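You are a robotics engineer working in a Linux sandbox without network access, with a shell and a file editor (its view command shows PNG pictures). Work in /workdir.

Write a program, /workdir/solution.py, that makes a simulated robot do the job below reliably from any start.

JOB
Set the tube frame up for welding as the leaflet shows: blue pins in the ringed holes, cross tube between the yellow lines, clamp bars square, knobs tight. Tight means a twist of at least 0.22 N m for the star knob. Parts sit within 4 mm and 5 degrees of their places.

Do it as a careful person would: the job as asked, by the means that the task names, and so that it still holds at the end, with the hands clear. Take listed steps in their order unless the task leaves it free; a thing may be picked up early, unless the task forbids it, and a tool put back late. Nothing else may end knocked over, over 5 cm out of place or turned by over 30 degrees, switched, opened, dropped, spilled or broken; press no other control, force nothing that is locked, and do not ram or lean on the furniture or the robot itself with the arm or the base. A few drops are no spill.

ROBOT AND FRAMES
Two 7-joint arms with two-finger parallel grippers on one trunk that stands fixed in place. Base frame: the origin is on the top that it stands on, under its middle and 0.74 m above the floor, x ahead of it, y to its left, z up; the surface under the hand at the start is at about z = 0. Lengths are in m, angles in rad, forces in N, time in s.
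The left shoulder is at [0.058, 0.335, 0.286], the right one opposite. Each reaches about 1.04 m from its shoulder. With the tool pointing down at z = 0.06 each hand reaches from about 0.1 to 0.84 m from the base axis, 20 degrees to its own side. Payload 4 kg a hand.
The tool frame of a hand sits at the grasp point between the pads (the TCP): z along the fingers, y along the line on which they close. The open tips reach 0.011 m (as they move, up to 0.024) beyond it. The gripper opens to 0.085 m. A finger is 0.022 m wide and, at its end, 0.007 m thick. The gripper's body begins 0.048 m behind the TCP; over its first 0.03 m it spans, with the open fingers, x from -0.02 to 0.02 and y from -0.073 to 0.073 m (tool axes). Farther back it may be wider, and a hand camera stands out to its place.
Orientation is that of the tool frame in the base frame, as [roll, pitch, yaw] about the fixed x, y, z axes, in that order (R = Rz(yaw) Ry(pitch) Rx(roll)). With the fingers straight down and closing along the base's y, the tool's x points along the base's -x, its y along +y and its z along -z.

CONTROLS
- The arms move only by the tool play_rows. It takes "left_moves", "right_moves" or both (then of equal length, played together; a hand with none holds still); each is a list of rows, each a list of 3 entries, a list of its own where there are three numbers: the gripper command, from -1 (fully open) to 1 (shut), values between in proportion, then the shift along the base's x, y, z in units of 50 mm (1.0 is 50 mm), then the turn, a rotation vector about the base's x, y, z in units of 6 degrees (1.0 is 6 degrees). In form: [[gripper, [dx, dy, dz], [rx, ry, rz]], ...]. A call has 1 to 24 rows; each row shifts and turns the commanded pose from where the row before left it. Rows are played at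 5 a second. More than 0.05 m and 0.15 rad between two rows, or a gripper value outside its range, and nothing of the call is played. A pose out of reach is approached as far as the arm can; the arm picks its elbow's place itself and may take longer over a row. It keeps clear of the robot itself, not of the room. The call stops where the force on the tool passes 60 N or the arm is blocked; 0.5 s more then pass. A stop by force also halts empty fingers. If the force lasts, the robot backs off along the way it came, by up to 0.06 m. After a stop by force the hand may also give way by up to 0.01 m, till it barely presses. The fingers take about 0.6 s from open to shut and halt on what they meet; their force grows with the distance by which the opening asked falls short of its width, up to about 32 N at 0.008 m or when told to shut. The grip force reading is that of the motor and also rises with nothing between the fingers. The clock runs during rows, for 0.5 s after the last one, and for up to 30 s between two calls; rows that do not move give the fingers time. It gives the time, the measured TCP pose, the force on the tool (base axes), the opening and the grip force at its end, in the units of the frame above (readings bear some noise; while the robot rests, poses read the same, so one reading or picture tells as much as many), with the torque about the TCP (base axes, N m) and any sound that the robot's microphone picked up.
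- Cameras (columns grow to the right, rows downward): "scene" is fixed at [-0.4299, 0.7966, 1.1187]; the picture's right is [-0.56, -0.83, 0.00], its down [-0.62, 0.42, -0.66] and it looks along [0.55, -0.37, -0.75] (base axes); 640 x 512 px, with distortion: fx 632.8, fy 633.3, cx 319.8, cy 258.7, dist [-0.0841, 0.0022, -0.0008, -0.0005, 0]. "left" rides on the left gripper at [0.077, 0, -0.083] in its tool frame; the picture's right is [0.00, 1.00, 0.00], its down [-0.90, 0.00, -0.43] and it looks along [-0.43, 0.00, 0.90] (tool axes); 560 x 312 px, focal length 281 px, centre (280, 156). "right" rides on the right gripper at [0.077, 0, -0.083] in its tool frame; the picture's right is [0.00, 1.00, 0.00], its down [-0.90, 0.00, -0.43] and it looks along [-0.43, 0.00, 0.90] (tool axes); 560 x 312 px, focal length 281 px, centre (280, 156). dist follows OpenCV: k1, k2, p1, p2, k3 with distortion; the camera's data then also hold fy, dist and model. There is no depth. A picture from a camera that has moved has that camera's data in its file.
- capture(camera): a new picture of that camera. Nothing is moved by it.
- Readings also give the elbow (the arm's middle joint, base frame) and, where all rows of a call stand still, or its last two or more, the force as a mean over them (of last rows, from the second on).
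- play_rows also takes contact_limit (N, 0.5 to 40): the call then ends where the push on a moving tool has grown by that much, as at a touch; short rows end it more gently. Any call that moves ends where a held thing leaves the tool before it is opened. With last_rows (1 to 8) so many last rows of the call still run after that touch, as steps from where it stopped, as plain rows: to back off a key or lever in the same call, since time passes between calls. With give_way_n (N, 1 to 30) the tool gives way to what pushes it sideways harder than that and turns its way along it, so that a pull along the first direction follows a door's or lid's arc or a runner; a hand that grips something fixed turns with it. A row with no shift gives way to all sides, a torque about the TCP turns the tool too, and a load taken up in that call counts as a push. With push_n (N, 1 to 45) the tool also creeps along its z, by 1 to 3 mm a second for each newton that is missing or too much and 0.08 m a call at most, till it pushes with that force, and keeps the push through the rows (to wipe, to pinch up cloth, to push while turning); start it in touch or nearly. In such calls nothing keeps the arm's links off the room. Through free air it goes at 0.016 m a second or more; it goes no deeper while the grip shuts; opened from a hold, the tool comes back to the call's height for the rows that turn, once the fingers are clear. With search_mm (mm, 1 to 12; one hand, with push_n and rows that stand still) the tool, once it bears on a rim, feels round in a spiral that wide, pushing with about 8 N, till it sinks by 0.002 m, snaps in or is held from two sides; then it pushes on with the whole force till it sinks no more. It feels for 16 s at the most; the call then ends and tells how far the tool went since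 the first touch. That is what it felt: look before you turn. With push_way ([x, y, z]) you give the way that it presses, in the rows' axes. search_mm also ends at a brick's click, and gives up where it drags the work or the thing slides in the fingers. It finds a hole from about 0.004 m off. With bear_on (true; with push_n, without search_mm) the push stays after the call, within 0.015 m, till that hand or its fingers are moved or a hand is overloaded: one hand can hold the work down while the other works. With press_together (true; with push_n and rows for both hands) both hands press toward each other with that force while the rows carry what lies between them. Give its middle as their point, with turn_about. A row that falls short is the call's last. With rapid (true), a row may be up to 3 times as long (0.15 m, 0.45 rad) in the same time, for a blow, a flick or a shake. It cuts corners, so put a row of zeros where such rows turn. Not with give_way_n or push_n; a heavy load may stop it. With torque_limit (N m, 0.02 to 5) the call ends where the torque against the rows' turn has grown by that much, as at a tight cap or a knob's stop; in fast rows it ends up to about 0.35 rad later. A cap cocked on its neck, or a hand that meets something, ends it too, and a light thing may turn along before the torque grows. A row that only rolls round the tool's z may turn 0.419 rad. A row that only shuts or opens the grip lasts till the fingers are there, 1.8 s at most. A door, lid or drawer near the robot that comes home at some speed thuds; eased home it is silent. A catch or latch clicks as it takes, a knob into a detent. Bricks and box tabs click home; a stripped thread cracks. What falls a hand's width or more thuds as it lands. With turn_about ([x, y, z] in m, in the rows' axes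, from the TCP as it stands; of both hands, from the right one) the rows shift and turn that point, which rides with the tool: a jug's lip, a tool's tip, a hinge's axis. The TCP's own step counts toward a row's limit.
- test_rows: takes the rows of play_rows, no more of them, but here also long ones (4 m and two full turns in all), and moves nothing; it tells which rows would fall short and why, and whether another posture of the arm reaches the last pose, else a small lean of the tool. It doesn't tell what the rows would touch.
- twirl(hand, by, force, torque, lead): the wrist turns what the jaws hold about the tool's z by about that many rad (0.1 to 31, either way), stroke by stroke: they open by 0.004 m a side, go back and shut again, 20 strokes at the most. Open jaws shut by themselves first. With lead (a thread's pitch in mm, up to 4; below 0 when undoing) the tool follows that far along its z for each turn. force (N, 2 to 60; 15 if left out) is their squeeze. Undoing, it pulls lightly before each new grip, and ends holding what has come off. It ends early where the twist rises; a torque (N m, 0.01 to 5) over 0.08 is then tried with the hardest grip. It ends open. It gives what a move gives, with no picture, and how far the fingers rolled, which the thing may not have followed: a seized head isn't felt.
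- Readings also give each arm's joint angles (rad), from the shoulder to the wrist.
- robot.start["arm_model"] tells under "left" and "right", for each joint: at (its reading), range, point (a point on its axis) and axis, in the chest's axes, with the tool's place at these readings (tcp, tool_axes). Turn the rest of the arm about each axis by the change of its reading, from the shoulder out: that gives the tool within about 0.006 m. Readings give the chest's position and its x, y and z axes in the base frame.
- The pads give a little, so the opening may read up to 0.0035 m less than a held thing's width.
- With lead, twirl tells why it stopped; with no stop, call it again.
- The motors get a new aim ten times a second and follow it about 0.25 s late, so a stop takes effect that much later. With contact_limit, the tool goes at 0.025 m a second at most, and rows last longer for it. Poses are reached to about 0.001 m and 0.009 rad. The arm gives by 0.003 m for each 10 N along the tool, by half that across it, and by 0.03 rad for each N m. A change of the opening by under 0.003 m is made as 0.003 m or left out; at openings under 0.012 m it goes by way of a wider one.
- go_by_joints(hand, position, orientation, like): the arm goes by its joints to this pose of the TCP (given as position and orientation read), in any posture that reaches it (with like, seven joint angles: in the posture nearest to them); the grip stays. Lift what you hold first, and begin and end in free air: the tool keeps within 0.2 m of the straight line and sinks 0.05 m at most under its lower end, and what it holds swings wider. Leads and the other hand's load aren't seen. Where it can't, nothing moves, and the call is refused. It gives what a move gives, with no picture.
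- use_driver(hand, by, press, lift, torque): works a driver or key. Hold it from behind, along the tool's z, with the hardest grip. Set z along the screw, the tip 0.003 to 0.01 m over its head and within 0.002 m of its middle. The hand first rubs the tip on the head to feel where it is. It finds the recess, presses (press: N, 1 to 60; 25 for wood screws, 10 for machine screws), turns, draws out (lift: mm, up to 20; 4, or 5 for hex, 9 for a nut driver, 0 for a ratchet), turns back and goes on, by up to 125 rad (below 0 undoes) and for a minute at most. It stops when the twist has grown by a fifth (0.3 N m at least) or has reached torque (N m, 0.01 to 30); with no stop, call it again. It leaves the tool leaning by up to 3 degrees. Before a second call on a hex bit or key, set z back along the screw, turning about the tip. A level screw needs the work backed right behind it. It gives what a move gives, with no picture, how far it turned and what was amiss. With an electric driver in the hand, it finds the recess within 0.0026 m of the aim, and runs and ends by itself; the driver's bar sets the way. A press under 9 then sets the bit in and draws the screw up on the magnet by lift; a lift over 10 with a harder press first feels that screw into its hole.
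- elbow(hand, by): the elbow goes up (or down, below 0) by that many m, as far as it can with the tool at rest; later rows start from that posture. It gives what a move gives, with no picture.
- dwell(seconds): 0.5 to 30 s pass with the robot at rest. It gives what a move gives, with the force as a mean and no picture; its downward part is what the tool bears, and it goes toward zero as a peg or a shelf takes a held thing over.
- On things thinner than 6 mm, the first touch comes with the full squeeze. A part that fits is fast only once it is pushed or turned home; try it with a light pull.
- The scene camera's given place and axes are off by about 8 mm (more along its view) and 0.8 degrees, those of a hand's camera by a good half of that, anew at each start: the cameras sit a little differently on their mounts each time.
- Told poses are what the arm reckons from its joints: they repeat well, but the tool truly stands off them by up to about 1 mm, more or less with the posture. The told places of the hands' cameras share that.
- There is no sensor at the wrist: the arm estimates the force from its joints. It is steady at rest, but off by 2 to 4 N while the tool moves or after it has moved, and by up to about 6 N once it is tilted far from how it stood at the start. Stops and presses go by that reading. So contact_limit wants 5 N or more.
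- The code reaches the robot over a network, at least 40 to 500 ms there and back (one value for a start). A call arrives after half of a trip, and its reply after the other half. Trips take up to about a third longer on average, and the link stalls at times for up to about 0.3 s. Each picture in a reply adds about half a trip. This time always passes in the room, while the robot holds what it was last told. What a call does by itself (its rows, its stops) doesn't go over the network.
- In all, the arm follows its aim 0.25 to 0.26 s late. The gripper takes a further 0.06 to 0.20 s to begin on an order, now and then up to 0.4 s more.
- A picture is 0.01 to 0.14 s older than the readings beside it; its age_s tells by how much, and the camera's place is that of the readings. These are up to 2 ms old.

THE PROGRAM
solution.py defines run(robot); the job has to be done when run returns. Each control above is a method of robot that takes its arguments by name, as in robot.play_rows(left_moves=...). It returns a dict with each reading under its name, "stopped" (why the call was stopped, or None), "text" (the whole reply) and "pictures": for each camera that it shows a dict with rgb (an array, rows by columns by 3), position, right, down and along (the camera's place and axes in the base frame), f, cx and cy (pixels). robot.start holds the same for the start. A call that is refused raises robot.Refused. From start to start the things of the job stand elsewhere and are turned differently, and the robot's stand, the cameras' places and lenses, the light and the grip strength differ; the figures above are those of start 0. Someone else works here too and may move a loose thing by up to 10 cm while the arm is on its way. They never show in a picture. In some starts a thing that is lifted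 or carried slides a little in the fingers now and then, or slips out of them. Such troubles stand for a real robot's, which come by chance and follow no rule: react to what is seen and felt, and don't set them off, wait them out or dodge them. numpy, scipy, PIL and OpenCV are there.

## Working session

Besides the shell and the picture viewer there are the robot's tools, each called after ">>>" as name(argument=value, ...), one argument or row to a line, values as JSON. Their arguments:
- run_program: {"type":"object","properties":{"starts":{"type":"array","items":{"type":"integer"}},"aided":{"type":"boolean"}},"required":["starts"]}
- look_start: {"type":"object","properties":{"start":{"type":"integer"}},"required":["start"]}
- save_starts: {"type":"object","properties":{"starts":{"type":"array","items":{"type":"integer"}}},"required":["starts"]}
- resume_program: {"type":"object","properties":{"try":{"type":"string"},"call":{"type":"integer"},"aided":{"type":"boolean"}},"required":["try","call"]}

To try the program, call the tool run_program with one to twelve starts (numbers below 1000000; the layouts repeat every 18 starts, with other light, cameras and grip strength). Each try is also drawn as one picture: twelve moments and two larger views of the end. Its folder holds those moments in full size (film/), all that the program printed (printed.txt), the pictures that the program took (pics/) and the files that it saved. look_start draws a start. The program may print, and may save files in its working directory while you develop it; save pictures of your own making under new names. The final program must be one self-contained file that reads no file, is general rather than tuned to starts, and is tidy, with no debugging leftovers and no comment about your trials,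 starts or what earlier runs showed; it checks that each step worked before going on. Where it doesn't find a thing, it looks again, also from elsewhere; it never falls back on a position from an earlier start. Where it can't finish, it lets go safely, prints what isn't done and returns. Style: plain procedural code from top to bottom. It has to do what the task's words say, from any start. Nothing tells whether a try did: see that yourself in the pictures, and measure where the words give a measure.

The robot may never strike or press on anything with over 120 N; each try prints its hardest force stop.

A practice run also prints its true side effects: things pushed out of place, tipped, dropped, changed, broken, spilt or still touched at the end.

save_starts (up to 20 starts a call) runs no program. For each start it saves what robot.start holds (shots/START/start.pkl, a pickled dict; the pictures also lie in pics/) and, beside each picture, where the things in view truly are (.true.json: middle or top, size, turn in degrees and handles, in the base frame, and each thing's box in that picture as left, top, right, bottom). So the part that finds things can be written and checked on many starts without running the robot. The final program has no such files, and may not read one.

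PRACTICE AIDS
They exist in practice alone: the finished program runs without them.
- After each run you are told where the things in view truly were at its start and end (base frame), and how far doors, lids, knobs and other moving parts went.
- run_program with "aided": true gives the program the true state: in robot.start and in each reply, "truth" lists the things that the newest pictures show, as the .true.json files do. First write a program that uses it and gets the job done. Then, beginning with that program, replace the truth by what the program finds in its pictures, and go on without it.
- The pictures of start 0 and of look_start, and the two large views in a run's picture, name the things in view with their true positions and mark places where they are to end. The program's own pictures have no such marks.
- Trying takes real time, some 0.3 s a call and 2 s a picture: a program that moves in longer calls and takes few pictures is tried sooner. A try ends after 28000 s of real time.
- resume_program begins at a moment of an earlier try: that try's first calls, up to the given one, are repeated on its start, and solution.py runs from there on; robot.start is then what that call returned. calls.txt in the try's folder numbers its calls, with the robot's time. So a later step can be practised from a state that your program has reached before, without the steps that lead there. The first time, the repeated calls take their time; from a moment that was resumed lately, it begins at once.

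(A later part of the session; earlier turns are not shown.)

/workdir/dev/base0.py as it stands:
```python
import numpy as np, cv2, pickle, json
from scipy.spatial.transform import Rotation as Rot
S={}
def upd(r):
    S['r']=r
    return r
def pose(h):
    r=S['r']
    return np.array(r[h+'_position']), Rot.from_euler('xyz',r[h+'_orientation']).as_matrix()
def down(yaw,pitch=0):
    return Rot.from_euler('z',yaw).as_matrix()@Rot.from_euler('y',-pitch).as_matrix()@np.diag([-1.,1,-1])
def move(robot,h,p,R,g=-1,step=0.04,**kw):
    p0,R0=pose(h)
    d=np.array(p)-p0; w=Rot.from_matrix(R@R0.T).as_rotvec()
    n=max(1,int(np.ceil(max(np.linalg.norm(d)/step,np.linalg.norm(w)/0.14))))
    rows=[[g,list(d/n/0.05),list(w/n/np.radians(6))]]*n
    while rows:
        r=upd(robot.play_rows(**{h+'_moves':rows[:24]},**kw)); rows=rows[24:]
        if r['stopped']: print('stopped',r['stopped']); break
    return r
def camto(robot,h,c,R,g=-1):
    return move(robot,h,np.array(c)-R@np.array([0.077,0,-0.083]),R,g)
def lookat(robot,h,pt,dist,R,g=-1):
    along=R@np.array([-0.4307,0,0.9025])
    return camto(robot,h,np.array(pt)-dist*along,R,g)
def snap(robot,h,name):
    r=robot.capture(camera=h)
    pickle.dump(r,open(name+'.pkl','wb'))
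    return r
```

View /workdir/view/leafz.png

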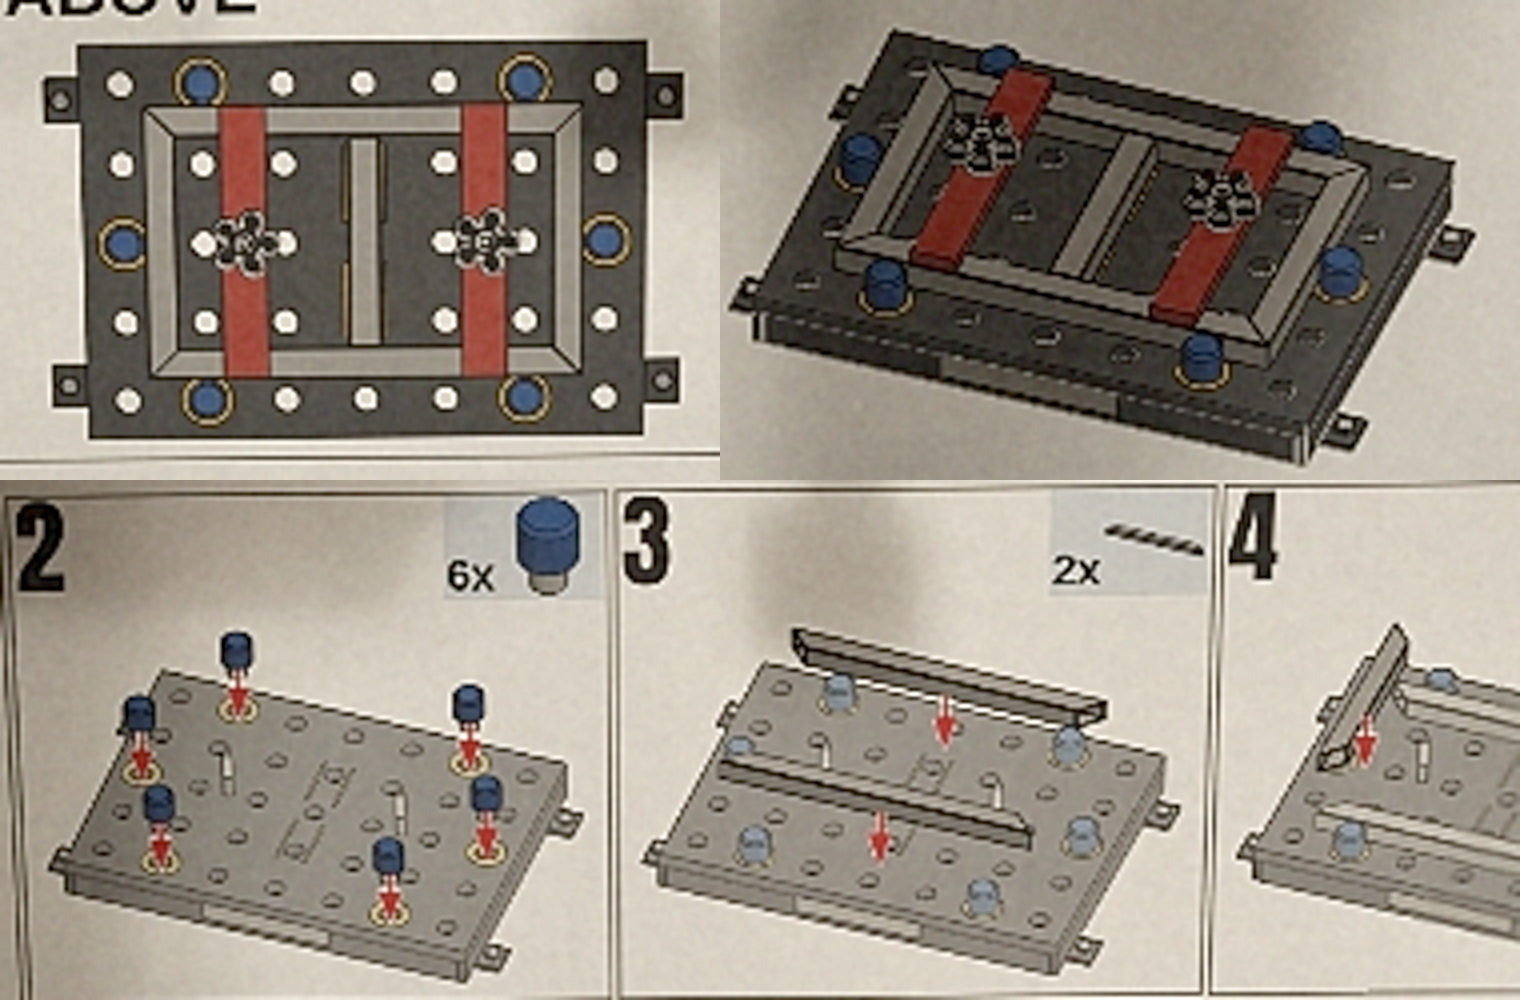

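```bash
cd /workdir
cat > dev/ring0.py <<'E'
import pickle,cv2,numpy as np
from scipy.optimize import least_squares
def ray(p,uv):
    uv=np.atleast_2d(uv)
    return p['along']+np.outer((uv[:,0]-p['cx'])/p['f'],p['right'])+np.outer((uv[:,1]-p['cy'])/p['f'],p['down'])
def plane(p,uv,z):
    d=ray(p,uv); return p['position']+d*((z-p['position'][2])/d[:,2])[:,None]
for n in ['P0','P1','P2','P3']:
    p=pickle.load(open(f'runs/003_start9/{n}.pkl','rb'))['pictures']['right']
    rgb=p['rgb'].astype(float)
    hsv=cv2.cvtColor(p['rgb'],cv2.COLOR_RGB2HSV)
    m=((hsv[...,0]>19)&(hsv[...,0]<35)&(hsv[...,1]>100)&(hsv[...,2]>90)).astype(np.uint8)
    cs,h=cv2.findContours(m,cv2.RETR_CCOMP,cv2.CHAIN_APPROX_NONE)
    for c,hh in zip(cs,h[0]):
        if hh[2]>=0 and cv2.contourArea(c)>100:
            P=plane(p,c[:,0],0.04); ce=P.mean(0); Q=plane(p,cs[hh[2]][:,0],0.04)
            print(n,ce.round(4),np.linalg.norm(P-ce,axis=1).mean().round(4),np.linalg.norm(Q-ce,axis=1).mean().round(4), np.median(hsv[c[:,0,1],c[:,0,0]],axis=0))
E
python3 dev/ring0.py
cat dev/base0.py > solution.py; cat >> solution.py <<'E'
def short(r,h):
    return {k:v for k,v in r.items() if k not in('text','truth','pictures') and not k.startswith(('left' if h=='right' else 'right','chest'))}
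def run(robot):
    upd(robot.start)
    h='right'
    p,R=pose(h)
    def test(h,p1,yaw):
        p0,R0=pose(h)
        r=robot.test_rows(**{h+'_moves':[[-1,list((np.array(p1)-p0)/0.05),[0,0,yaw/np.radians(6)]]]})
        print(h,p1,yaw,{k:v for k,v in r.items() if k not in('truth',)})
    test(h,[0.4,0,0.3],0)
    test(h,[0.4,0,0.3],2.0)
    test(h,[0.4,0,0.3],-4.0)
    test(h,[0.9,0,0.05],0)
    test(h,[0.1,-0.25,0.01],-1.5)
    test(h,[0.2,-0.216,0.01],-1.5)
    test(h,[0.05,0.0,0.1],-1.5)
    test(h,[0.41,0.48,0.3],0)
    for g in (-0.5,0,0.2,0.4,0.6,0.8,1,-1):
        r=upd(robot.play_rows(right_moves=[[g,[0,0,0],[0,0,0]]])); print(g,r['t'],r['right_finger_gap'],r['right_finger_force'])
        if g in (0,0.4,1): snap(robot,h,'G%d'%(g*10))
    for k in range(4):
        r=upd(robot.play_rows(right_moves=[[-1,[0.01,0,0],[0,0,0]]])); print(r['t'],r['right_position'])
    r=upd(robot.play_rows(right_moves=[[-1,[0,-0.9,0],[0,0,-1.2]]]*4)); print(r['t'],r['right_position'],r['right_orientation'])
    for k in range(3):
        r=upd(robot.dwell(seconds=0.5)); print(r['t'],r['right_position'],r['right_orientation'],r['right_force'])
    r=upd(robot.play_rows(right_moves=[[-1,[0,0.9,0],[0,0,1.2]]]*4)); print(r['t'],r['right_position'],r['right_orientation'])
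    for k in range(3):
        r=upd(robot.dwell(seconds=0.5)); print(r['t'],r['right_position'],r['right_orientation'],r['right_force'])
    r=robot.capture(camera='right'); print(r.keys())
E
```

```text
P0 [0.4663 0.1939 0.04  ] 0.0157 0.0095 [ 22. 122. 175.]
P0 [ 0.4512 -0.0012  0.04  ] 0.0158 0.0093 [ 23.  113.  211.5]
P0 [0.3732 0.2504 0.04  ] 0.0159 0.0093 [ 22.  114.5 200. ]
P0 [ 0.3495 -0.0429  0.04  ] 0.0161 0.0095 [ 22. 117. 165.]
P0 [0.2712 0.2094 0.04  ] 0.0159 0.0095 [ 22. 120. 179.]
P0 [0.2551 0.0138 0.04  ] 0.0159 0.0095 [ 22. 119. 172.]
P1 [0.4663 0.1961 0.04  ] 0.0157 0.0094 [ 22.  122.5 182. ]
P1 [0.4517 0.0008 0.04  ] 0.0159 0.0093 [ 23. 112. 188.]
P1 [0.3737 0.2532 0.04  ] 0.0159 0.0093 [ 22. 114. 177.]
P2 [0.465  0.1915 0.04  ] 0.0157 0.0092 [ 22.  127.  166.5]
P2 [ 0.4501 -0.0026  0.04  ] 0.0159 0.0093 [ 23. 113. 218.]
P2 [0.3975 0.1116 0.04  ] 0.0125 0.0225 [ 22. 123. 191.]
P2 [ 0.349  -0.0434  0.04  ] 0.016 0.0093 [ 22.  118.  166.5]
P3 [ 0.4477 -0.0086  0.04  ] 0.0152 0.0096 [ 23.  112.5 201. ]
P3 [ 0.3481 -0.0477  0.04  ] 0.0159 0.0092 [ 22. 122. 154.]
```

>>> run_program(
  starts=[9],
)

```text
start 9: the program ran to its end; ended at 29 s after 32 calls; force stops 0; side effects: none; picture: runs/004_start9/film.png
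truly, at the start (base frame, m): stop pin middle [0.362, -0.144, 0.025], turned -100.0 degrees; stop pin middle [0.352, -0.201, 0.025], turned -100.0 degrees; stop pin middle [0.342, -0.258, 0.025], turned -100.0 degrees; stop pin middle [0.421, -0.155, 0.025], turned -100.0 degrees; stop pin middle [0.411, -0.212, 0.025], turned -100.0 degrees; stop pin middle [0.401, -0.269, 0.025], turned -100.0 degrees; long mitred tube middle [0.458, 0.52, 0.01], turned -5.0 degrees; short mitred tube middle [0.429, 0.396, 0.01], turned -85.0 degrees; clamp bar middle [0.197, -0.216, 0.005], turned -100.0 degrees; long mitred tube middle [0.294, 0.62, 0.01], turned -22.0 degrees; short mitred tube middle [0.497, 0.379, 0.01], turned -95.0 degrees; clamp bar middle [0.215, -0.358, 0.005], turned -127.0 degrees; cross tube middle [0.627, 0.373, 0.01], turned -67.0 degrees; star knob middle [0.486, -0.152, 0.012], turned -177.0 degrees; star knob middle [0.54, -0.327, 0.012], turned -157.0 degrees; leaflet middle [0.667, 0.071, 0.133], turned -94.0 degrees
truly, at the end (base frame, m): stop pin middle [0.362, -0.144, 0.025], turned -100.0 degrees; stop pin middle [0.352, -0.201, 0.025], turned -100.0 degrees; stop pin middle [0.342, -0.258, 0.025], turned -100.0 degrees; stop pin middle [0.421, -0.155, 0.025], turned -100.0 degrees; stop pin middle [0.411, -0.212, 0.025], turned -100.0 degrees; stop pin middle [0.401, -0.269, 0.025], turned -100.0 degrees; long mitred tube middle [0.458, 0.52, 0.01], turned -5.0 degrees; short mitred tube middle [0.429, 0.396, 0.01], turned -85.0 degrees; clamp bar middle [0.197, -0.216, 0.005], turned -100.0 degrees; long mitred tube middle [0.294, 0.62, 0.01], turned -22.0 degrees; short mitred tube middle [0.497, 0.379, 0.01], turned -95.0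 degrees; clamp bar middle [0.215, -0.358, 0.005], turned -127.0 degrees; cross tube middle [0.627, 0.373, 0.01], turned -67.0 degrees; star knob middle [0.486, -0.152, 0.012], turned -177.0 degrees; star knob middle [0.54, -0.327, 0.012], turned -157.0 degrees; leaflet middle [0.667, 0.071, 0.133], turned -94.0 degrees
the base axes)', 'right hand would fall short': 'row 1 (row 1: joint 4 at its end (1 is at the shoulder); short by 0.15 m and 0.419 rad; no clear posture reaches the last pose from here; it does with the tool turned by [-0.524, -0.035, 0.0] rad about the base axes)', 'pictures': {}}
right [0.2, -0.216, 0.01] -1.5 {'stopped': None, 'text': 'right hand would fall short: row 1 (row 1: joint 4 at its end (1 is at the shoulder); short by 0.067 m and 0.227 rad; no clear posture reaches the last pose from here; it does with the tool turned by [-0.017, 0.262, 0.0] rad about the base axes)', 'right hand would fall short': 'row 1 (row 1: joint 4 at its end (1 is at the shoulder); short by 0.067 m and 0.227 rad; no clear posture reaches the last pose from here; it does with the tool turned by [-0.017, 0.262, 0.0] rad about the base axes)', 'pictures': {}}
right [0.05, 0.0, 0.1] -1.5 {'stopped': None, 'text': "right hand would fall short: row 1 (row 1: the arm would meet the robot's body; short by 0.037 m and 0.14 rad; no clear posture reaches the last pose from here)", 'right hand would fall short': "row 1 (row 1: the arm would meet the robot's body; short by 0.037 m and 0.14 rad; no clear posture reaches the last pose from here)", 'pictures': {}}
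right [0.41, 0.48, 0.3] 0 {'stopped': None, 'text': 'right hand would fall short: row 1 (row 1: joint 4, 6 at its end (1 is at the shoulder); short by 0.244 m and 0.0 rad; no clear posture reaches the last pose from here)', 'right hand would fall short': 'row 1 (row 1: joint 4, 6 at its end (1 is at the shoulder); short by 0.244 m and 0.0 rad; no clear posture reaches the last pose from here)', 'pictures': {}}
-0.5 3.2 0.064 0.1
0 4.4 0.042 0.0
0.2 5.9 0.034 0.1
0.4 7.1 0.0253 0.0
0.6 8.6 0.0173 0.0
0.8 9.8 0.0084 0.1
1 10.9 0.0 29.0
-1 13.0 0.0851 0.1
14.0 [0.3702, 0.0678, 0.3171]
14.9 [0.3719, 0.068, 0.3171]
15.9 [0.3717, 0.068, 0.3171]
16.8 [0.3728, 0.0674, 0.3171]
18.5 [0.3724, -0.1129, 0.3171] [3.141, 0.0, 2.642]
19.8 [0.3724, -0.1124, 0.3172] [3.14, 0.0, 2.64] [0.1, 1.8, -0.4]
21.0 [0.3724, -0.1124, 0.3172] [3.14, 0.0, 2.64] [0.2, 1.8, -0.4]
22.3 [0.3724, -0.1124, 0.3172] [3.14, 0.0, 2.64] [0.2, 1.8, -0.4]
24.6 [0.3726, 0.0667, 0.3177] [3.142, 0.002, -3.138]
25.8 [0.3727, 0.0667, 0.3175] [3.142, 0.002, -3.138] [2.3, -0.6, -0.7]
27.1 [0.3727, 0.0667, 0.3175] [3.142, 0.002, -3.14] [2.2, -0.5, -0.7]
28.3 [0.3727, 0.0667, 0.3175] [3.142, 0.002, -3.138] [2.3, -0.6, -0.7]
dict_keys(['stopped', 'text', 'taken', 'pictures'])
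```

```bash
cd /workdir; head -5 runs/004_start9/printed.txt | cut -c1-420; python3 -c "
import pickle,cv2,numpy as np
def L(n): return pickle.load(open(f'runs/004_start9/{n}.pkl','rb'))['pictures']['right']['rgb'][:,:,::-1]
cv2.imwrite('view/G.png',np.hstack([L('G0'),L('G4'),L('G10')]))
"; cat runs/004_start9/pics/*right.json | tail -2
```

```text
right [0.4, 0, 0.3] 0 {'stopped': None, 'text': 'every row is in reach', 'every row is in reach': '', 'pictures': {}}
right [0.4, 0, 0.3] 2.0 {'stopped': None, 'text': 'right hand would fall short: row 1 (row 1: joint 6, 7 at its end (1 is at the shoulder); short by 0.014 m and 0.349 rad; another posture of the arm reaches the last pose)', 'right hand would fall short': 'row 1 (row 1: joint 6, 7 at its end (1 is at the shoulder); short by 0.014 m and 0.349 rad; another posture of the arm reaches the last pose)', 'pictures': {}}
right [0.4, 0, 0.3] -4.0 {'stopped': None, 'text': 'every row is in reach', 'every row is in reach': '', 'pictures': {}}
right [0.9, 0, 0.05] 0 {'stopped': None, 'text': 'right hand would fall short: row 1 (row 1: joint 4 at its end (1 is at the shoulder); short by 0.25 m and 0.0 rad; no clear posture reaches the last pose from here)', 'right hand would fall short': 'row 1 (row 1: joint 4 at its end (1 is at the shoulder); short by 0.25 m and 0.0 rad; no clear posture reaches the last pose from here)', 'pictures': {}}
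right [0.1, -0.25, 0.01] -1.5 {'stopped': None, 'text': 'right hand would fall short: row 1 (row 1: joint 4 at its end (1 is at the shoulder); short by 0.15 m and 0.419 rad; no clear posture reaches the last pose from here; it does with the tool turned by [-0.524, -0.035, 0.0] rad about the base axes)', 'right hand would fall short': 'row 1 (row 1: joint 4 at its end (1 is at the shoulder); short by 0.15 m and 0.419 
{"position": [0.2934, 0.0668, 0.4006], "right": [0.0004, 1.0, 0.0014], "down": [0.902, -0.0009, 0.4317], "along": [0.4317, 0.0011, -0.902], "f": 281.0, "cx": 280.0, "cy": 156.0, "age_s": 0.025}{"position": [0.2934, 0.0669, 0.4006], "right": [0.0, 1.0, 0.0014], "down": [0.902, -0.0006, 0.4317], "along": [0.4317, 0.0013, -0.902], "f": 281.0, "cx": 280.0, "cy": 156.0, "age_s": 0.015}{"position": [0.2934, 0.0669, 0.4005], "right": [-0.0001, 1.0, 0.0014], "down": [0.902, -0.0005, 0.4317], "along": [0.4317, 0.0013, -0.902], "f": 281.0, "cx": 280.0, "cy": 156.0, "age_s": 0.027}{"position": [0.2933, 0.0669, 0.4004], "right": [-0.0002, 1.0, 0.0014], "down": [0.9021, -0.0004, 0.4316], "along": [0.4316, 0.0014, -0.9021], "f": 281.0, "cx": 280.0, "cy": 156.0, "age_s": 0.044}{"position": [0.2958, 0.0658, 0.4007], "right": [-0.0027, 1.0, 0.0016], "down": [0.9017, 0.0017, 0.4325], "along": [0.4325, 0.0027, -0.9017], "f": 281.0, "cx": 280.0, "cy": 156.0, "age_s": 0.033}
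```

View /workdir/view/G.png

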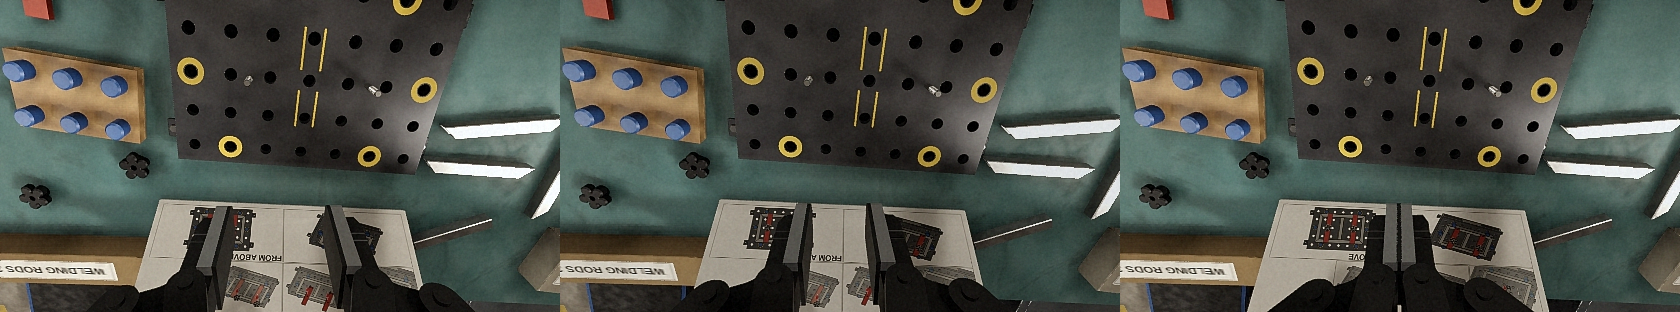

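```bash
cd /workdir
mkdir -p src; cat > src/10_head.py <<'E'
"""Set a tube frame up for welding: pins, tubes, cross tube, clamp bars, knobs."""
import itertools
import types

import cv2
import numpy as np
from scipy import ndimage
from scipy.optimize import least_squares
from scipy.spatial.transform import Rotation

# The jig, in its own frame: u along the long side, v away from the robot.
PLATE_TOP = 0.040
HOLES = np.array([(0.05 * i, 0.05 * j) for i in range(-3, 4) for j in range(-2, 3)])
RINGS = np.array([(-0.15, 0), (-0.1, 0.1), (-0.1, -0.1), (0.1, 0.1), (0.1, -0.1), (0.15, 0)])
STUDS = np.array([(-0.075, 0.0), (0.075, 0.0)])

# The robot.
HANDS = ("left", "right")
CAMERA_AT = np.array([0.077, 0.0, -0.083])
WRIST_BACK = 0.31
UP = np.array([0.0, 0.0, 1.0])

W = types.SimpleNamespace()


class Trouble(Exception):
    """A step did not go as planned."""


# ---------------------------------------------------------------- geometry

def wrap(angle):
    return (angle + np.pi) % (2 * np.pi) - np.pi


def heading(angle):
    return np.array([np.cos(angle), np.sin(angle), 0.0])


def spin(angle):
    c, s = np.cos(angle), np.sin(angle)
    return np.array([[c, -s, 0], [s, c, 0], [0, 0, 1.0]])


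def turned(vector):
    return Rotation.from_rotvec(vector).as_matrix()


def tool_axes(yaw, lean=0.0):
    """Fingers down, the camera behind them as seen along yaw; lean swings the tips forward."""
    return spin(yaw) @ turned([0, -lean, 0]) @ np.diag([-1.0, 1.0, -1.0])


def yaw_and_lean(axes):
    yaw = np.arctan2(-axes[0, 1], axes[1, 1])
    return yaw, np.arctan2(axes[:, 2] @ heading(yaw), -axes[2, 2])


def circle(radius, count=24):
    angles = np.arange(count) * 2 * np.pi / count
    return radius * np.stack([np.cos(angles), np.sin(angles), 0 * angles], axis=1)


def on_plate(uv, height=0.0, plate=None):
    """Base-frame points for jig coordinates."""
    x, y, yaw = W.plate if plate is None else plate
    uv = np.asarray(uv, float)
    return np.array([x, y, PLATE_TOP + height]) + uv[..., :2] @ spin(yaw)[:, :2].T


def to_plate(points):
    return (np.asarray(points)[..., :2] - W.plate[:2]) @ spin(W.plate[2])[:2, :2]

E
cat > src/20_cam.py <<'E'

# ---------------------------------------------------------------- cameras

def make_view(picture, hand):
    told = np.array([picture["right"], picture["down"], picture["along"]], float).T
    view = types.SimpleNamespace(
        hand=hand, rgb=np.asarray(picture["rgb"]), told_at=np.array(picture["position"], float),
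        told_axes=Rotation.from_matrix(told).as_matrix(), told_f=picture["f"],
        centre=np.array([picture["cx"], picture["cy"]], float))
    view.smooth = cv2.GaussianBlur(view.rgb.astype(np.float32), (0, 0), 0.6)
    return mounted(view, W.mount[hand])


def mounted(view, mount):
    """Correct the told camera place by the measured error of its mount."""
    view.at = view.told_at + view.told_axes @ mount[:3]
    view.axes = view.told_axes @ turned(mount[3:6])
    view.f = view.told_f * (1 + mount[6])
    return view


def project(view, points):
    local = (np.asarray(points) - view.at) @ view.axes
    return view.centre + view.f * local[..., :2] / np.maximum(local[..., 2:], 1e-3)


def back_project(view, pixels, z):
    flat = (np.asarray(pixels, float) - view.centre) / view.f
    rays = np.concatenate([flat, np.ones_like(flat[..., :1])], axis=-1) @ view.axes.T
    return view.at + rays * (z - view.at[2]) / np.minimum(rays[..., 2:], -1e-3)


def in_picture(view, pixels, margin=2):
    rows, columns = view.rgb.shape[:2]
    return ((pixels >= margin) & (pixels <= np.array([columns, rows]) - 1 - margin)).all(axis=-1)


def sample(image, pixels):
    flat = np.asarray(pixels, np.float32).reshape(-1, 1, 2)
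    parts = [cv2.remap(image, flat[k:k + 30000], None, cv2.INTER_LINEAR, borderMode=cv2.BORDER_REPLICATE)
             for k in range(0, len(flat), 30000)]
    return np.concatenate(parts).reshape(np.shape(pixels)[:-1] + image.shape[2:])


def steepest(image, pixels, normals, reach):
    """Where a one-channel image rises most steeply along each normal: pixels, and how steeply."""
    steps = np.arange(-reach - 1, reach + 1.01, 0.25)
    profile = sample(image, pixels[..., None, :] + steps[:, None] * normals[..., None, :])
    slope = ndimage.gaussian_filter1d(profile, 2.0, axis=-1, order=1, mode="nearest") * 4
    k = slope[..., 4:-4].argmax(axis=-1)[..., None] + 4
    before, peak, after = (np.take_along_axis(slope, k + d, axis=-1)[..., 0] for d in (-1, 0, 1))
    shift = np.clip(0.5 * (before - after) / np.minimum(before - 2 * peak + after, -1e-6), -1, 1)
    return pixels + (steps[k[..., 0]] + 0.25 * shift)[..., None] * normals, peak


def fit_circle(view, image, centre, radius, reach):
    """Centre, radius and scatter (pixels) of a level circle at whose rim the image rises outward."""
    ring = circle(1.0, 32)
    pixels = project(view, centre + radius * ring)
    if not in_picture(view, pixels).all():
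        return None
    along = np.roll(pixels, -1, axis=0) - np.roll(pixels, 1, axis=0)
    normals = along[:, ::-1] * [1, -1] / np.linalg.norm(along, axis=1, keepdims=True)
    normals *= np.sign(np.sum(normals * (pixels - pixels.mean(axis=0))))
    found, slope = steepest(image, pixels, normals, reach)
    rim = back_project(view, found, centre[2]) - centre
    pixel_size = radius / np.linalg.norm(pixels - pixels.mean(axis=0), axis=1).mean()
    design = np.column_stack([2 * rim[:, :2], np.ones(len(rim))])
    weight = np.ones(len(rim))
    for _ in range(5):
        x, y, c = np.linalg.lstsq(design * weight[:, None], (rim ** 2).sum(axis=1) * weight, rcond=None)[0]
        size = np.sqrt(max(c + x * x + y * y, 1e-9))
        miss = (np.linalg.norm(rim - [x, y, 0], axis=1) - size) / pixel_size
        weight = 1 / np.sqrt(1 + (miss / 0.4) ** 4)
    return centre + [x, y, 0], size, np.quantile(np.abs(miss), 0.8), np.quantile(slope, 0.2)


# ---------------------------------------------------------------- the plate

def yellowness(view):
    red, green, blue = np.moveaxis(view.smooth, -1, 0)
    return np.minimum(red, 1.15 * green) - blue


def ring_candidates(view):
    """Places of yellow rings with a dark middle."""
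    yellow = yellowness(view)
    mask = (yellow > 0.3 * view.smooth.max(axis=-1)) & (yellow > 25)
    contours, nesting = cv2.findContours(mask.astype(np.uint8), cv2.RETR_CCOMP, cv2.CHAIN_APPROX_NONE)
    places = []
    for k, contour in enumerate(contours):
        if nesting[0, k, 2] >= 0 and len(contour) > 15:
            rim = back_project(view, contour[:, 0], PLATE_TOP)
            radii = np.linalg.norm(rim - rim.mean(axis=0), axis=1)
            if 0.012 < radii.mean() < 0.020 and radii.std() < 0.0025:
                places.append(rim.mean(axis=0)[:2])
    return np.array(places).reshape(-1, 2)


def plate_from_rings(places):
    """The plate's (x, y, yaw) that explains most rings; None with fewer than four."""
    best, most = None, 3.0
    for a, b in itertools.combinations(places, 2):
        for p, q in itertools.permutations(RINGS, 2):
            if abs(np.linalg.norm(b - a) - np.linalg.norm(q - p)) > 0.012:
                continue
            yaw = np.arctan2(*(b - a)[::-1]) - np.arctan2(*(q - p)[::-1])
            middle = (a + b) / 2 - spin(yaw)[:2, :2] @ (p + q) / 2
            rings = on_plate(RINGS, plate=(*middle, yaw))[:, :2]
            miss = np.linalg.norm(rings[:, None] - places, axis=2).min(axis=1)
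            score = np.sum(1 - 0.2 * miss[miss < 0.012] / 0.012)
            if score > most:
                facing = heading(yaw + np.pi / 2)[:2] @ middle > 0
                best, most = np.array([*middle, wrap(yaw if facing else yaw + np.pi)]), score
    return best


def plate_marks(view, plate, reach):
    """Jig coordinates and pixels of the rings and holes that show clearly."""
    grey, yellow = np.log(view.smooth.mean(axis=-1) + 8), -yellowness(view)
    marks, pixels = [], []
    for hole in HOLES:
        ringed = np.abs(RINGS - hole).sum(axis=1).min() < 1e-6
        image, radius, steep = (yellow, 0.016, 6.0) if ringed else (grey, 0.008, 0.03)
        fit = fit_circle(view, image, on_plate(hole, plate=plate), radius, reach)
        fit = fit and fit_circle(view, image, fit[0], radius, 2)
        if fit and abs(fit[1] - radius) < 0.001 and fit[2] < 0.45 and fit[3] > steep:
            marks.append(hole)
            pixels.append(project(view, fit[0]))
    return np.array(marks).reshape(-1, 2), np.array(pixels).reshape(-1, 2)

E
cat > dev/build.sh <<'E'
#!/bin/bash
cd /workdir; cat src/*.py > lib.py; cat lib.py "$@" > solution.py; python3 -m py_compile solution.py
E
chmod +x dev/build.sh; dev/build.sh
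cat > dev/plates.py <<'E'
import sys; sys.path.insert(0,'/workdir')
from lib import *
import pickle,json
W.mount={h:np.zeros(7) for h in HANDS}
for s in range(18):
    d=pickle.load(open(f'shots/{s}/start.pkl','rb'))
    pl=np.vstack([ring_candidates(make_view(d['pictures'][h],h)) for h in HANDS])
    p=plate_from_rings(pl)
    print(s,len(pl),None if p is None else (p*[1,1,57.3]).round(3),end=' ')
    if p is None: print(); continue
    W.plate=p
    th={}
    for c in ['scene','left','right']:
        for t in json.load(open(f'shots/{s}/pics/000_{c}.true.json'))['things']:
            th[(t['name'],tuple(t['centre']))]=t
    for k in sorted(th):
        t=th[k]
        if t['name'] in('leaflet','welding wire pack','welding rod pack','beech pin block'): print(t['name'][-9:],to_plate(t['centre']).round(3),round(t['yaw']-p[2]*57.3),end='; ')
    print()
E
python3 dev/plates.py
```

```text
0 5 [  0.329   0.175 -78.384] wire pack [-0.526  0.286] -5; 
1 7 [   0.377    0.142 -102.651] pin block [0.297 0.093] -6; 
2 7 [ 3.97000e-01  1.38000e-01 -1.45651e+02] leaflet [-0.011  0.262] -3; 
3 6 [  0.334   0.18  -82.959] pin block [0.303 0.073] 21; 
4 7 [ 3.59000e-01  1.12000e-01 -1.47432e+02] leaflet [-0.084  0.284] -1; 
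5 7 [   0.368    0.122 -120.272] pin block [0.313 0.087] 4; 
6 5 [ 3.2300e-01  9.1000e-02 -1.3621e+02] leaflet [-0.059  0.307] -1; 
7 7 [ 3.2500e-01  1.1500e-01 -1.3933e+02] leaflet [-0.003  0.301] 6; 
8 7 [   0.37     0.134 -131.846] leaflet [-0.008  0.295] -3; 
9 6 [  0.359   0.104 -94.469] leaflet [0.009 0.31 ] 0; 
10 6 [ 3.74000e-01  2.50000e-02 -1.02255e+02] leaflet [-0.007  0.287] 1; 
11 6 [  0.345   0.154 -83.045] pin block [0.287 0.047] 4; 
12 9 [  0.411   0.182 -98.927] pin block [0.297 0.061] -17; 
13 7 [   0.388    0.154 -102.627] pin block [0.288 0.02 ] -9; 
14 4 [  0.338   0.136 -84.699] wire pack [-0.518  0.292] -5; 
15 5 None 
16 4 [  0.348   0.145 -80.804] wire pack [-0.524  0.292] -5; 
17 4 [  0.342   0.159 -95.882] wire pack [-0.526  0.302] -5; 
```

```bash
cd /workdir; cat > src/30_arm.py <<'E'

# ---------------------------------------------------------------- the arms

def note(reply):
    W.now = reply
    return reply


def position(hand):
    return np.array(W.now[hand + "_position"], float)


def axes_now(hand):
    return Rotation.from_euler("xyz", W.now[hand + "_orientation"]).as_matrix()


def opening(hand):
    return W.now[hand + "_finger_gap"]


def twist_of(hand, pose):
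    """The wrist's roll away from its middle, where the camera points away from the shoulder."""
    wrist = pose[:3] - WRIST_BACK * tool_axes(*pose[3:])[:, 2] - W.shoulder[hand]
    return wrap(pose[3] - np.arctan2(wrist[1], wrist[0]) - np.pi)


def pose_now(hand):
    """The pose of a hand as (x, y, z, yaw, lean)."""
    return np.array([*position(hand), *yaw_and_lean(axes_now(hand))])


def rows_through(hand, poses, step):
    """Rows for play_rows that lead from the present pose through the given ones."""
    rows, last, axes = [], pose_now(hand), axes_now(hand)
    for pose in poses:
        change = pose - last
        change[3] = wrap(change[3])
        count = int(np.ceil(max(np.linalg.norm(change[:3]) / step, np.hypot(*change[3:]) / 0.125, 1e-3)))
        for k in range(1, count + 1):
            aim = tool_axes(*(last + change * k / count)[3:])
            turn = Rotation.from_matrix(aim @ axes.T).as_rotvec()
            rows.append([W.grip[hand], (change[:3] / count / 0.05).tolist(), (turn / np.radians(6)).tolist()])
            axes = aim
        last = pose
    return rows


def still_row(hand):
    return [W.grip[hand], [0.0, 0.0, 0.0], [0.0, 0.0, 0.0]]


def play(hand, rows, **options):
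    """Play rows, as many as there are; returns why they were stopped, if they were."""
    for k in range(0, len(rows), 24):
        if note(W.robot.play_rows(**{hand + "_moves": rows[k:k + 24]}, **options))["stopped"]:
            return W.now["stopped"]
    return None


def set_jaws(hand, gap):
    W.grip[hand] = float(np.clip(1 - gap / 0.0425, -1, 1))
    play(hand, [still_row(hand)])


def look(hand):
    return make_view(W.robot.capture(camera=hand)["pictures"][hand], hand)

E
cat > dev/t1.py <<'E'
import pickle
def sweep(hand,goal,step=0.04):
    a=pose_now(hand); goal=np.array(goal,float); sh=W.shoulder[hand]
    def cyl(p):
        w=p[:3]-WRIST_BACK*tool_axes(*p[3:])[:,2]-sh
        return np.array([np.hypot(*w[:2]),np.arctan2(w[1],w[0]),p[2],twist_of(hand,p),p[4]])
    ca,cb=cyl(a),cyl(goal); poses=[]
    n=int(np.ceil(max(np.linalg.norm(goal[:3]-a[:3])/0.035,abs(cb[3]+cb[1]-ca[3]-ca[1])/0.11,1)))
    for t in np.arange(1,n+1)/n:
        r,az,z,tw,le=ca+(cb-ca)*t; yaw=tw+az+np.pi
        p=sh+r*heading(az)+WRIST_BACK*tool_axes(yaw,le)[:,2]; p[2]=z
        poses.append(np.array([*p,yaw,le]))
    s=play(hand,rows_through(hand,poses,step)+[still_row(hand)])
    if s: print('stopped',s)
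def begin(robot):
    W.robot=robot; note(robot.start)
    W.mount={h:np.zeros(7) for h in HANDS}; W.grip={h:-1.0 for h in HANDS}
    W.shoulder={'left':np.array([0.06,0.33,0.286]),'right':np.array([0.06,-0.33,0.286])}
def run(robot):
    begin(robot)
    views=[]
    sweep('left',[0.36,0.55,0.36,0,0])
    sweep('right',[0.32,0.1,0.36,0,-0.25])
    v=look('right'); W.plate=plate_from_rings(ring_candidates(v)); print(W.plate)
    for h in ('right','left'):
        c=on_plate([0,0]); sh=W.shoulder[h]; az=np.arctan2(*(c-sh)[1::-1])
        sg=1 if h=='right' else -1
        sweep(h,[*c[:2],0.33,az+np.pi+2.6*sg,0])
        for z,tws in ((0.28,(2.6,0.9,-0.9,-2.6)),(0.14,(-2.6,-1.56,-0.52,0.52,1.56,2.6))):
            for tw in tws:
                sweep(h,[*c[:2],z,az+np.pi+tw*sg,0]); v=look(h); del v.smooth; v.q=W.now[h+'_joint angles']; views.append(v)
        for uv,le in (((0,-0.05),-0.4),((0,-0.03),0.3),((-0.15,0),0),((-0.1,-0.1),0),((0.1,-0.1),0),((0.15,0),0),((0.1,0.1),0),((-0.1,0.1),0)):
            sweep(h,[*on_plate(uv)[:2],0.14,az+np.pi+2.6*sg,le]); v=look(h); del v.smooth; v.q=W.now[h+'_joint angles']; views.append(v)
        for goal in ([*c[:2],0.13,az+np.pi+2.6*sg,0],[*on_plate((0.05,0.02))[:2],0.13,az+np.pi+2.*sg,0]):
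            goal=np.array(goal); sweep(h,goal)
            for k in range(5):
                e=pose_now(h)-goal; e[3]=wrap(e[3]); print(h,(e*1000).round(1),W.now[h+'_force'])
                play(h,rows_through(h,[goal],0.04)+[still_row(h)])
        sweep(h,[*c[:2],0.33,az+np.pi+2.6*sg,0])
        sweep(h,[0.4,-0.4*sg,0.35,-0.8*sg,0])
    pickle.dump((W.plate,views),open('views.pkl','wb'))
E
dev/build.sh dev/t1.py
```

```text
(no output)
```

>>> run_program(
  starts=[9,3],
)

```text
start 9: the program ran to its end; ended at 168 s after 107 calls; force stops 0; side effects: none; picture: runs/005_start9/film.png
truly, at the start (base frame, m): stop pin middle [0.362, -0.144, 0.025], turned -100.0 degrees; stop pin middle [0.352, -0.201, 0.025], turned -100.0 degrees; stop pin middle [0.342, -0.258, 0.025], turned -100.0 degrees; stop pin middle [0.421, -0.155, 0.025], turned -100.0 degrees; stop pin middle [0.411, -0.212, 0.025], turned -100.0 degrees; stop pin middle [0.401, -0.269, 0.025], turned -100.0 degrees; long mitred tube middle [0.458, 0.52, 0.01], turned -5.0 degrees; short mitred tube middle [0.429, 0.396, 0.01], turned -85.0 degrees; clamp bar middle [0.197, -0.216, 0.005], turned -100.0 degrees; long mitred tube middle [0.294, 0.62, 0.01], turned -22.0 degrees; short mitred tube middle [0.497, 0.379, 0.01], turned -95.0 degrees; clamp bar middle [0.215, -0.358, 0.005], turned -127.0 degrees; cross tube middle [0.627, 0.373, 0.01], turned -67.0 degrees; star knob middle [0.486, -0.152, 0.012], turned -177.0 degrees; star knob middle [0.54, -0.327, 0.012], turned -157.0 degrees; leaflet middle [0.667, 0.071, 0.133], turned -94.0 degrees
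truly, at the end (base frame, m): stop pin middle [0.362, -0.144, 0.025], turned -100.0 degrees; stop pin middle [0.352, -0.201, 0.025], turned -100.0 degrees; stop pin middle [0.342, -0.258, 0.025], turned -100.0 degrees; stop pin middle [0.421, -0.155, 0.025], turned -100.0 degrees; stop pin middle [0.411, -0.212, 0.025], turned -100.0 degrees; stop pin middle [0.401, -0.269, 0.025], turned -100.0 degrees; long mitred tube middle [0.458, 0.52, 0.01], turned -5.0 degrees; short mitred tube middle [0.429, 0.396, 0.01], turned -85.0 degrees; clamp bar middle [0.197, -0.216, 0.005], turned -100.0 degrees; long mitred tube middle [0.294, 0.62, 0.01], turned -22.0 degrees; short mitred tube middle [0.497, 0.379, 0.01], turned -95.0 degrees; clamp bar middle [0.215, -0.358, 0.005], turned -127.0 degrees; cross tube middle [0.627, 0.373, 0.01], turned -67.0 degrees; star knob middle [0.486, -0.152, 0.012], turned -177.0 degrees; star knob middle [0.54, -0.327, 0.012], turned -157.0 degrees; beech pin block middle [0.382, -0.207, 0.011], turned -100.0 degrees
[ 0.35933849  0.10426814 -1.65091204]
right [-0.3 -0.3 -0.3 -0.1 -0. ] [0.5, 0.3, -1.2]
right [-0.1  0.  -0.5 -0.1 -2. ] [0.6, 0.4, -1.1]
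right [ 0.4  0.4  0.7 -0.1  5. ] [1.4, -0.8, -0.4]
right [-0.   0.2 -0.4 -0.1 -2. ] [1.0, 0.1, -0.6]
right [-0.   0.1 -0.5 -0.1 -2. ] [1.0, 0.1, -0.6]
right [-0.2 -0.5 -0.5 -2.3  4. ] [0.4, -0.3, -0.5]
right [-0.2  0.7  0.  -0.3 -3. ] [0.7, -2.0, -0.6]
right [ 0.7 -0.3 -0.1 -0.3 -3. ] [0.1, -0.9, 0.1]
right [-0.9 -0.4 -0.2 -0.3 -3. ] [0.1, -1.3, 0.0]
right [ 0.2  0.8  0.6 -0.3  9. ] [-1.1, 0.2, -0.9]
left [ 0.1 -0.4 -0.2 -0.1 -0. ] [-0.9, 0.5, -1.0]
left [ 0.4 -0.2 -0.4 -0.1 -2. ] [-0.9, 0.4, -1.0]
left [ 0.4 -0.1  0.9 -0.1 -2. ] [-1.1, 0.4, -1.3]
left [-0.4  0.4 -0.3 -0.1 -2. ] [-0.2, -0.6, -1.0]
left [ 0.3  0.  -0.3 -0.1  5. ] [-0.4, 0.2, -2.2]
left [-0.4 -0.3 -0.3  0.1 -0. ] [0.4, -0.9, -0.9]
left [ 1.2  0.1 -0.4  0.1 -3. ] [0.4, -0.2, -1.3]
left [-0.9 -0.1  0.6  0.1 -0. ] [0.4, -1.4, -0.3]
left [ 0.5  0.1 -0.3  0.1 -0. ] [-0.7, -0.3, -0.3]
left [ 0.  -0.1  0.5  0.1  3. ] [-0.4, 1.1, -1.4]

start 3: the program ran to its end; ended at 151 s after 107 calls; force stops 0; side effects: none; picture: runs/005_start3/film.png
truly, at the start (base frame, m): stop pin middle [0.391, -0.075, 0.025], turned -62.0 degrees; stop pin middle [0.418, -0.127, 0.025], turned -62.0 degrees; stop pin middle [0.445, -0.178, 0.025], turned -62.0 degrees; stop pin middle [0.444, -0.047, 0.025], turned -62.0 degrees; stop pin middle [0.471, -0.098, 0.025], turned -62.0 degrees; stop pin middle [0.498, -0.15, 0.025], turned -62.0 degrees; long mitred tube middle [0.235, 0.642, 0.01], turned 26.0 degrees; short mitred tube middle [0.329, 0.491, 0.01], turned -72.0 degrees; clamp bar middle [0.386, -0.259, 0.005], turned -82.0 degrees; long mitred tube middle [0.272, 0.735, 0.01], turned -171.0 degrees; short mitred tube middle [0.382, 0.494, 0.01], turned -81.0 degrees; clamp bar middle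 [0.522, -0.329, 0.005], turned -62.0 degrees; cross tube middle [0.43, 0.515, 0.01], turned -75.0 degrees; star knob middle [0.598, -0.007, 0.012], turned -112.0 degrees; star knob middle [0.592, -0.18, 0.012], turned 158.0 degrees; beech pin block middle [0.444, -0.112, 0.011], turned -62.0 degrees
truly, at the end (base frame, m): stop pin middle [0.391, -0.075, 0.025], turned -62.0 degrees; stop pin middle [0.418, -0.127, 0.025], turned -62.0 degrees; stop pin middle [0.445, -0.178, 0.025], turned -62.0 degrees; stop pin middle [0.444, -0.047, 0.025], turned -62.0 degrees; stop pin middle [0.471, -0.098, 0.025], turned -62.0 degrees; stop pin middle [0.498, -0.15, 0.025], turned -62.0 degrees; long mitred tube middle [0.235, 0.642, 0.01], turned 26.0 degrees; short mitred tube middle [0.329, 0.491, 0.01], turned -72.0 degrees; clamp bar middle [0.386, -0.259, 0.005], turned -82.0 degrees; long mitred tube middle [0.272, 0.735, 0.01], turned -171.0 degrees; short mitred tube middle [0.382, 0.494, 0.01], turned -81.0 degrees; clamp bar middle [0.522, -0.329, 0.005], turned -62.0 degrees; cross tube middle [0.43, 0.515, 0.01], turned -75.0 degrees; star knob middle [0.598, -0.007, 0.012], turned -112.0 degrees; star knob middle [0.592, -0.18, 0.012], turned 158.0 degrees; oilstone case middle [0.428, -0.531, 0.023], turned -87.0 degrees
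[ 0.33356608  0.18165593 -1.44091126]
right [ 1.3  1.4  0.4 -2.6 -3. ] [2.3, -1.3, -0.2]
right [ 0.1 -0.2 -0.2 -2.6 -5. ] [2.7, -1.1, -0.2]
right [-0.1  0.  -0.1  6.4 -5. ] [2.1, -1.1, 0.2]
right [-0.1 -0.2  0.  -2.6  5. ] [1.8, -0.4, -0.3]
right [-0.2  0.  -0.2 -2.6  3. ] [2.6, -1.2, -1.6]
right [ 0.4 -0.8  0.2 -3.8  4. ] [-1.5, -1.4, 1.9]
right [-0.2  0.5  0.2  2.2  0. ] [-0.4, -1.5, 0.9]
right [-0.2  0.4  0.3  2.2  0. ] [-0.3, -1.4, 1.0]
right [ 0.3 -0.7 -1.  -5.8 -3. ] [0.5, -1.9, 1.9]
right [-0.2  0.5  0.   2.2  0. ] [0.7, -1.8, 1.7]
left [  0.2  -0.6  -0.3 -10.1   3. ] [0.4, 1.7, -0.4]
left [ 0.2 -0.5 -0.5 -1.1  2. ] [0.1, 1.8, -0.1]
left [-0.3  0.8  0.5  3.9 -4. ] [0.0, 1.8, -1.1]
left [ 0.3 -0.5 -0.5  3.9 -4. ] [0.0, 1.7, -1.1]
left [-0.2  0.3  0.3 -5.2  7. ] [-0.3, 2.1, -0.4]
left [-0.3 -0.4 -0.2 -4.1 -0. ] [0.6, 1.8, -0.2]
left [ 0.7  0.2 -0.1  4.9  5. ] [0.2, 0.7, 0.2]
left [-0.1 -0.2 -0.2 -4.1 -4. ] [0.5, 0.8, 0.4]
left [-0.1 -0.5  0.7  4.9 -0. ] [0.8, 0.8, 0.6]
left [-0.7  0.7 -0.5 -4.1 -4. ] [1.1, 0.1, 1.0]
```

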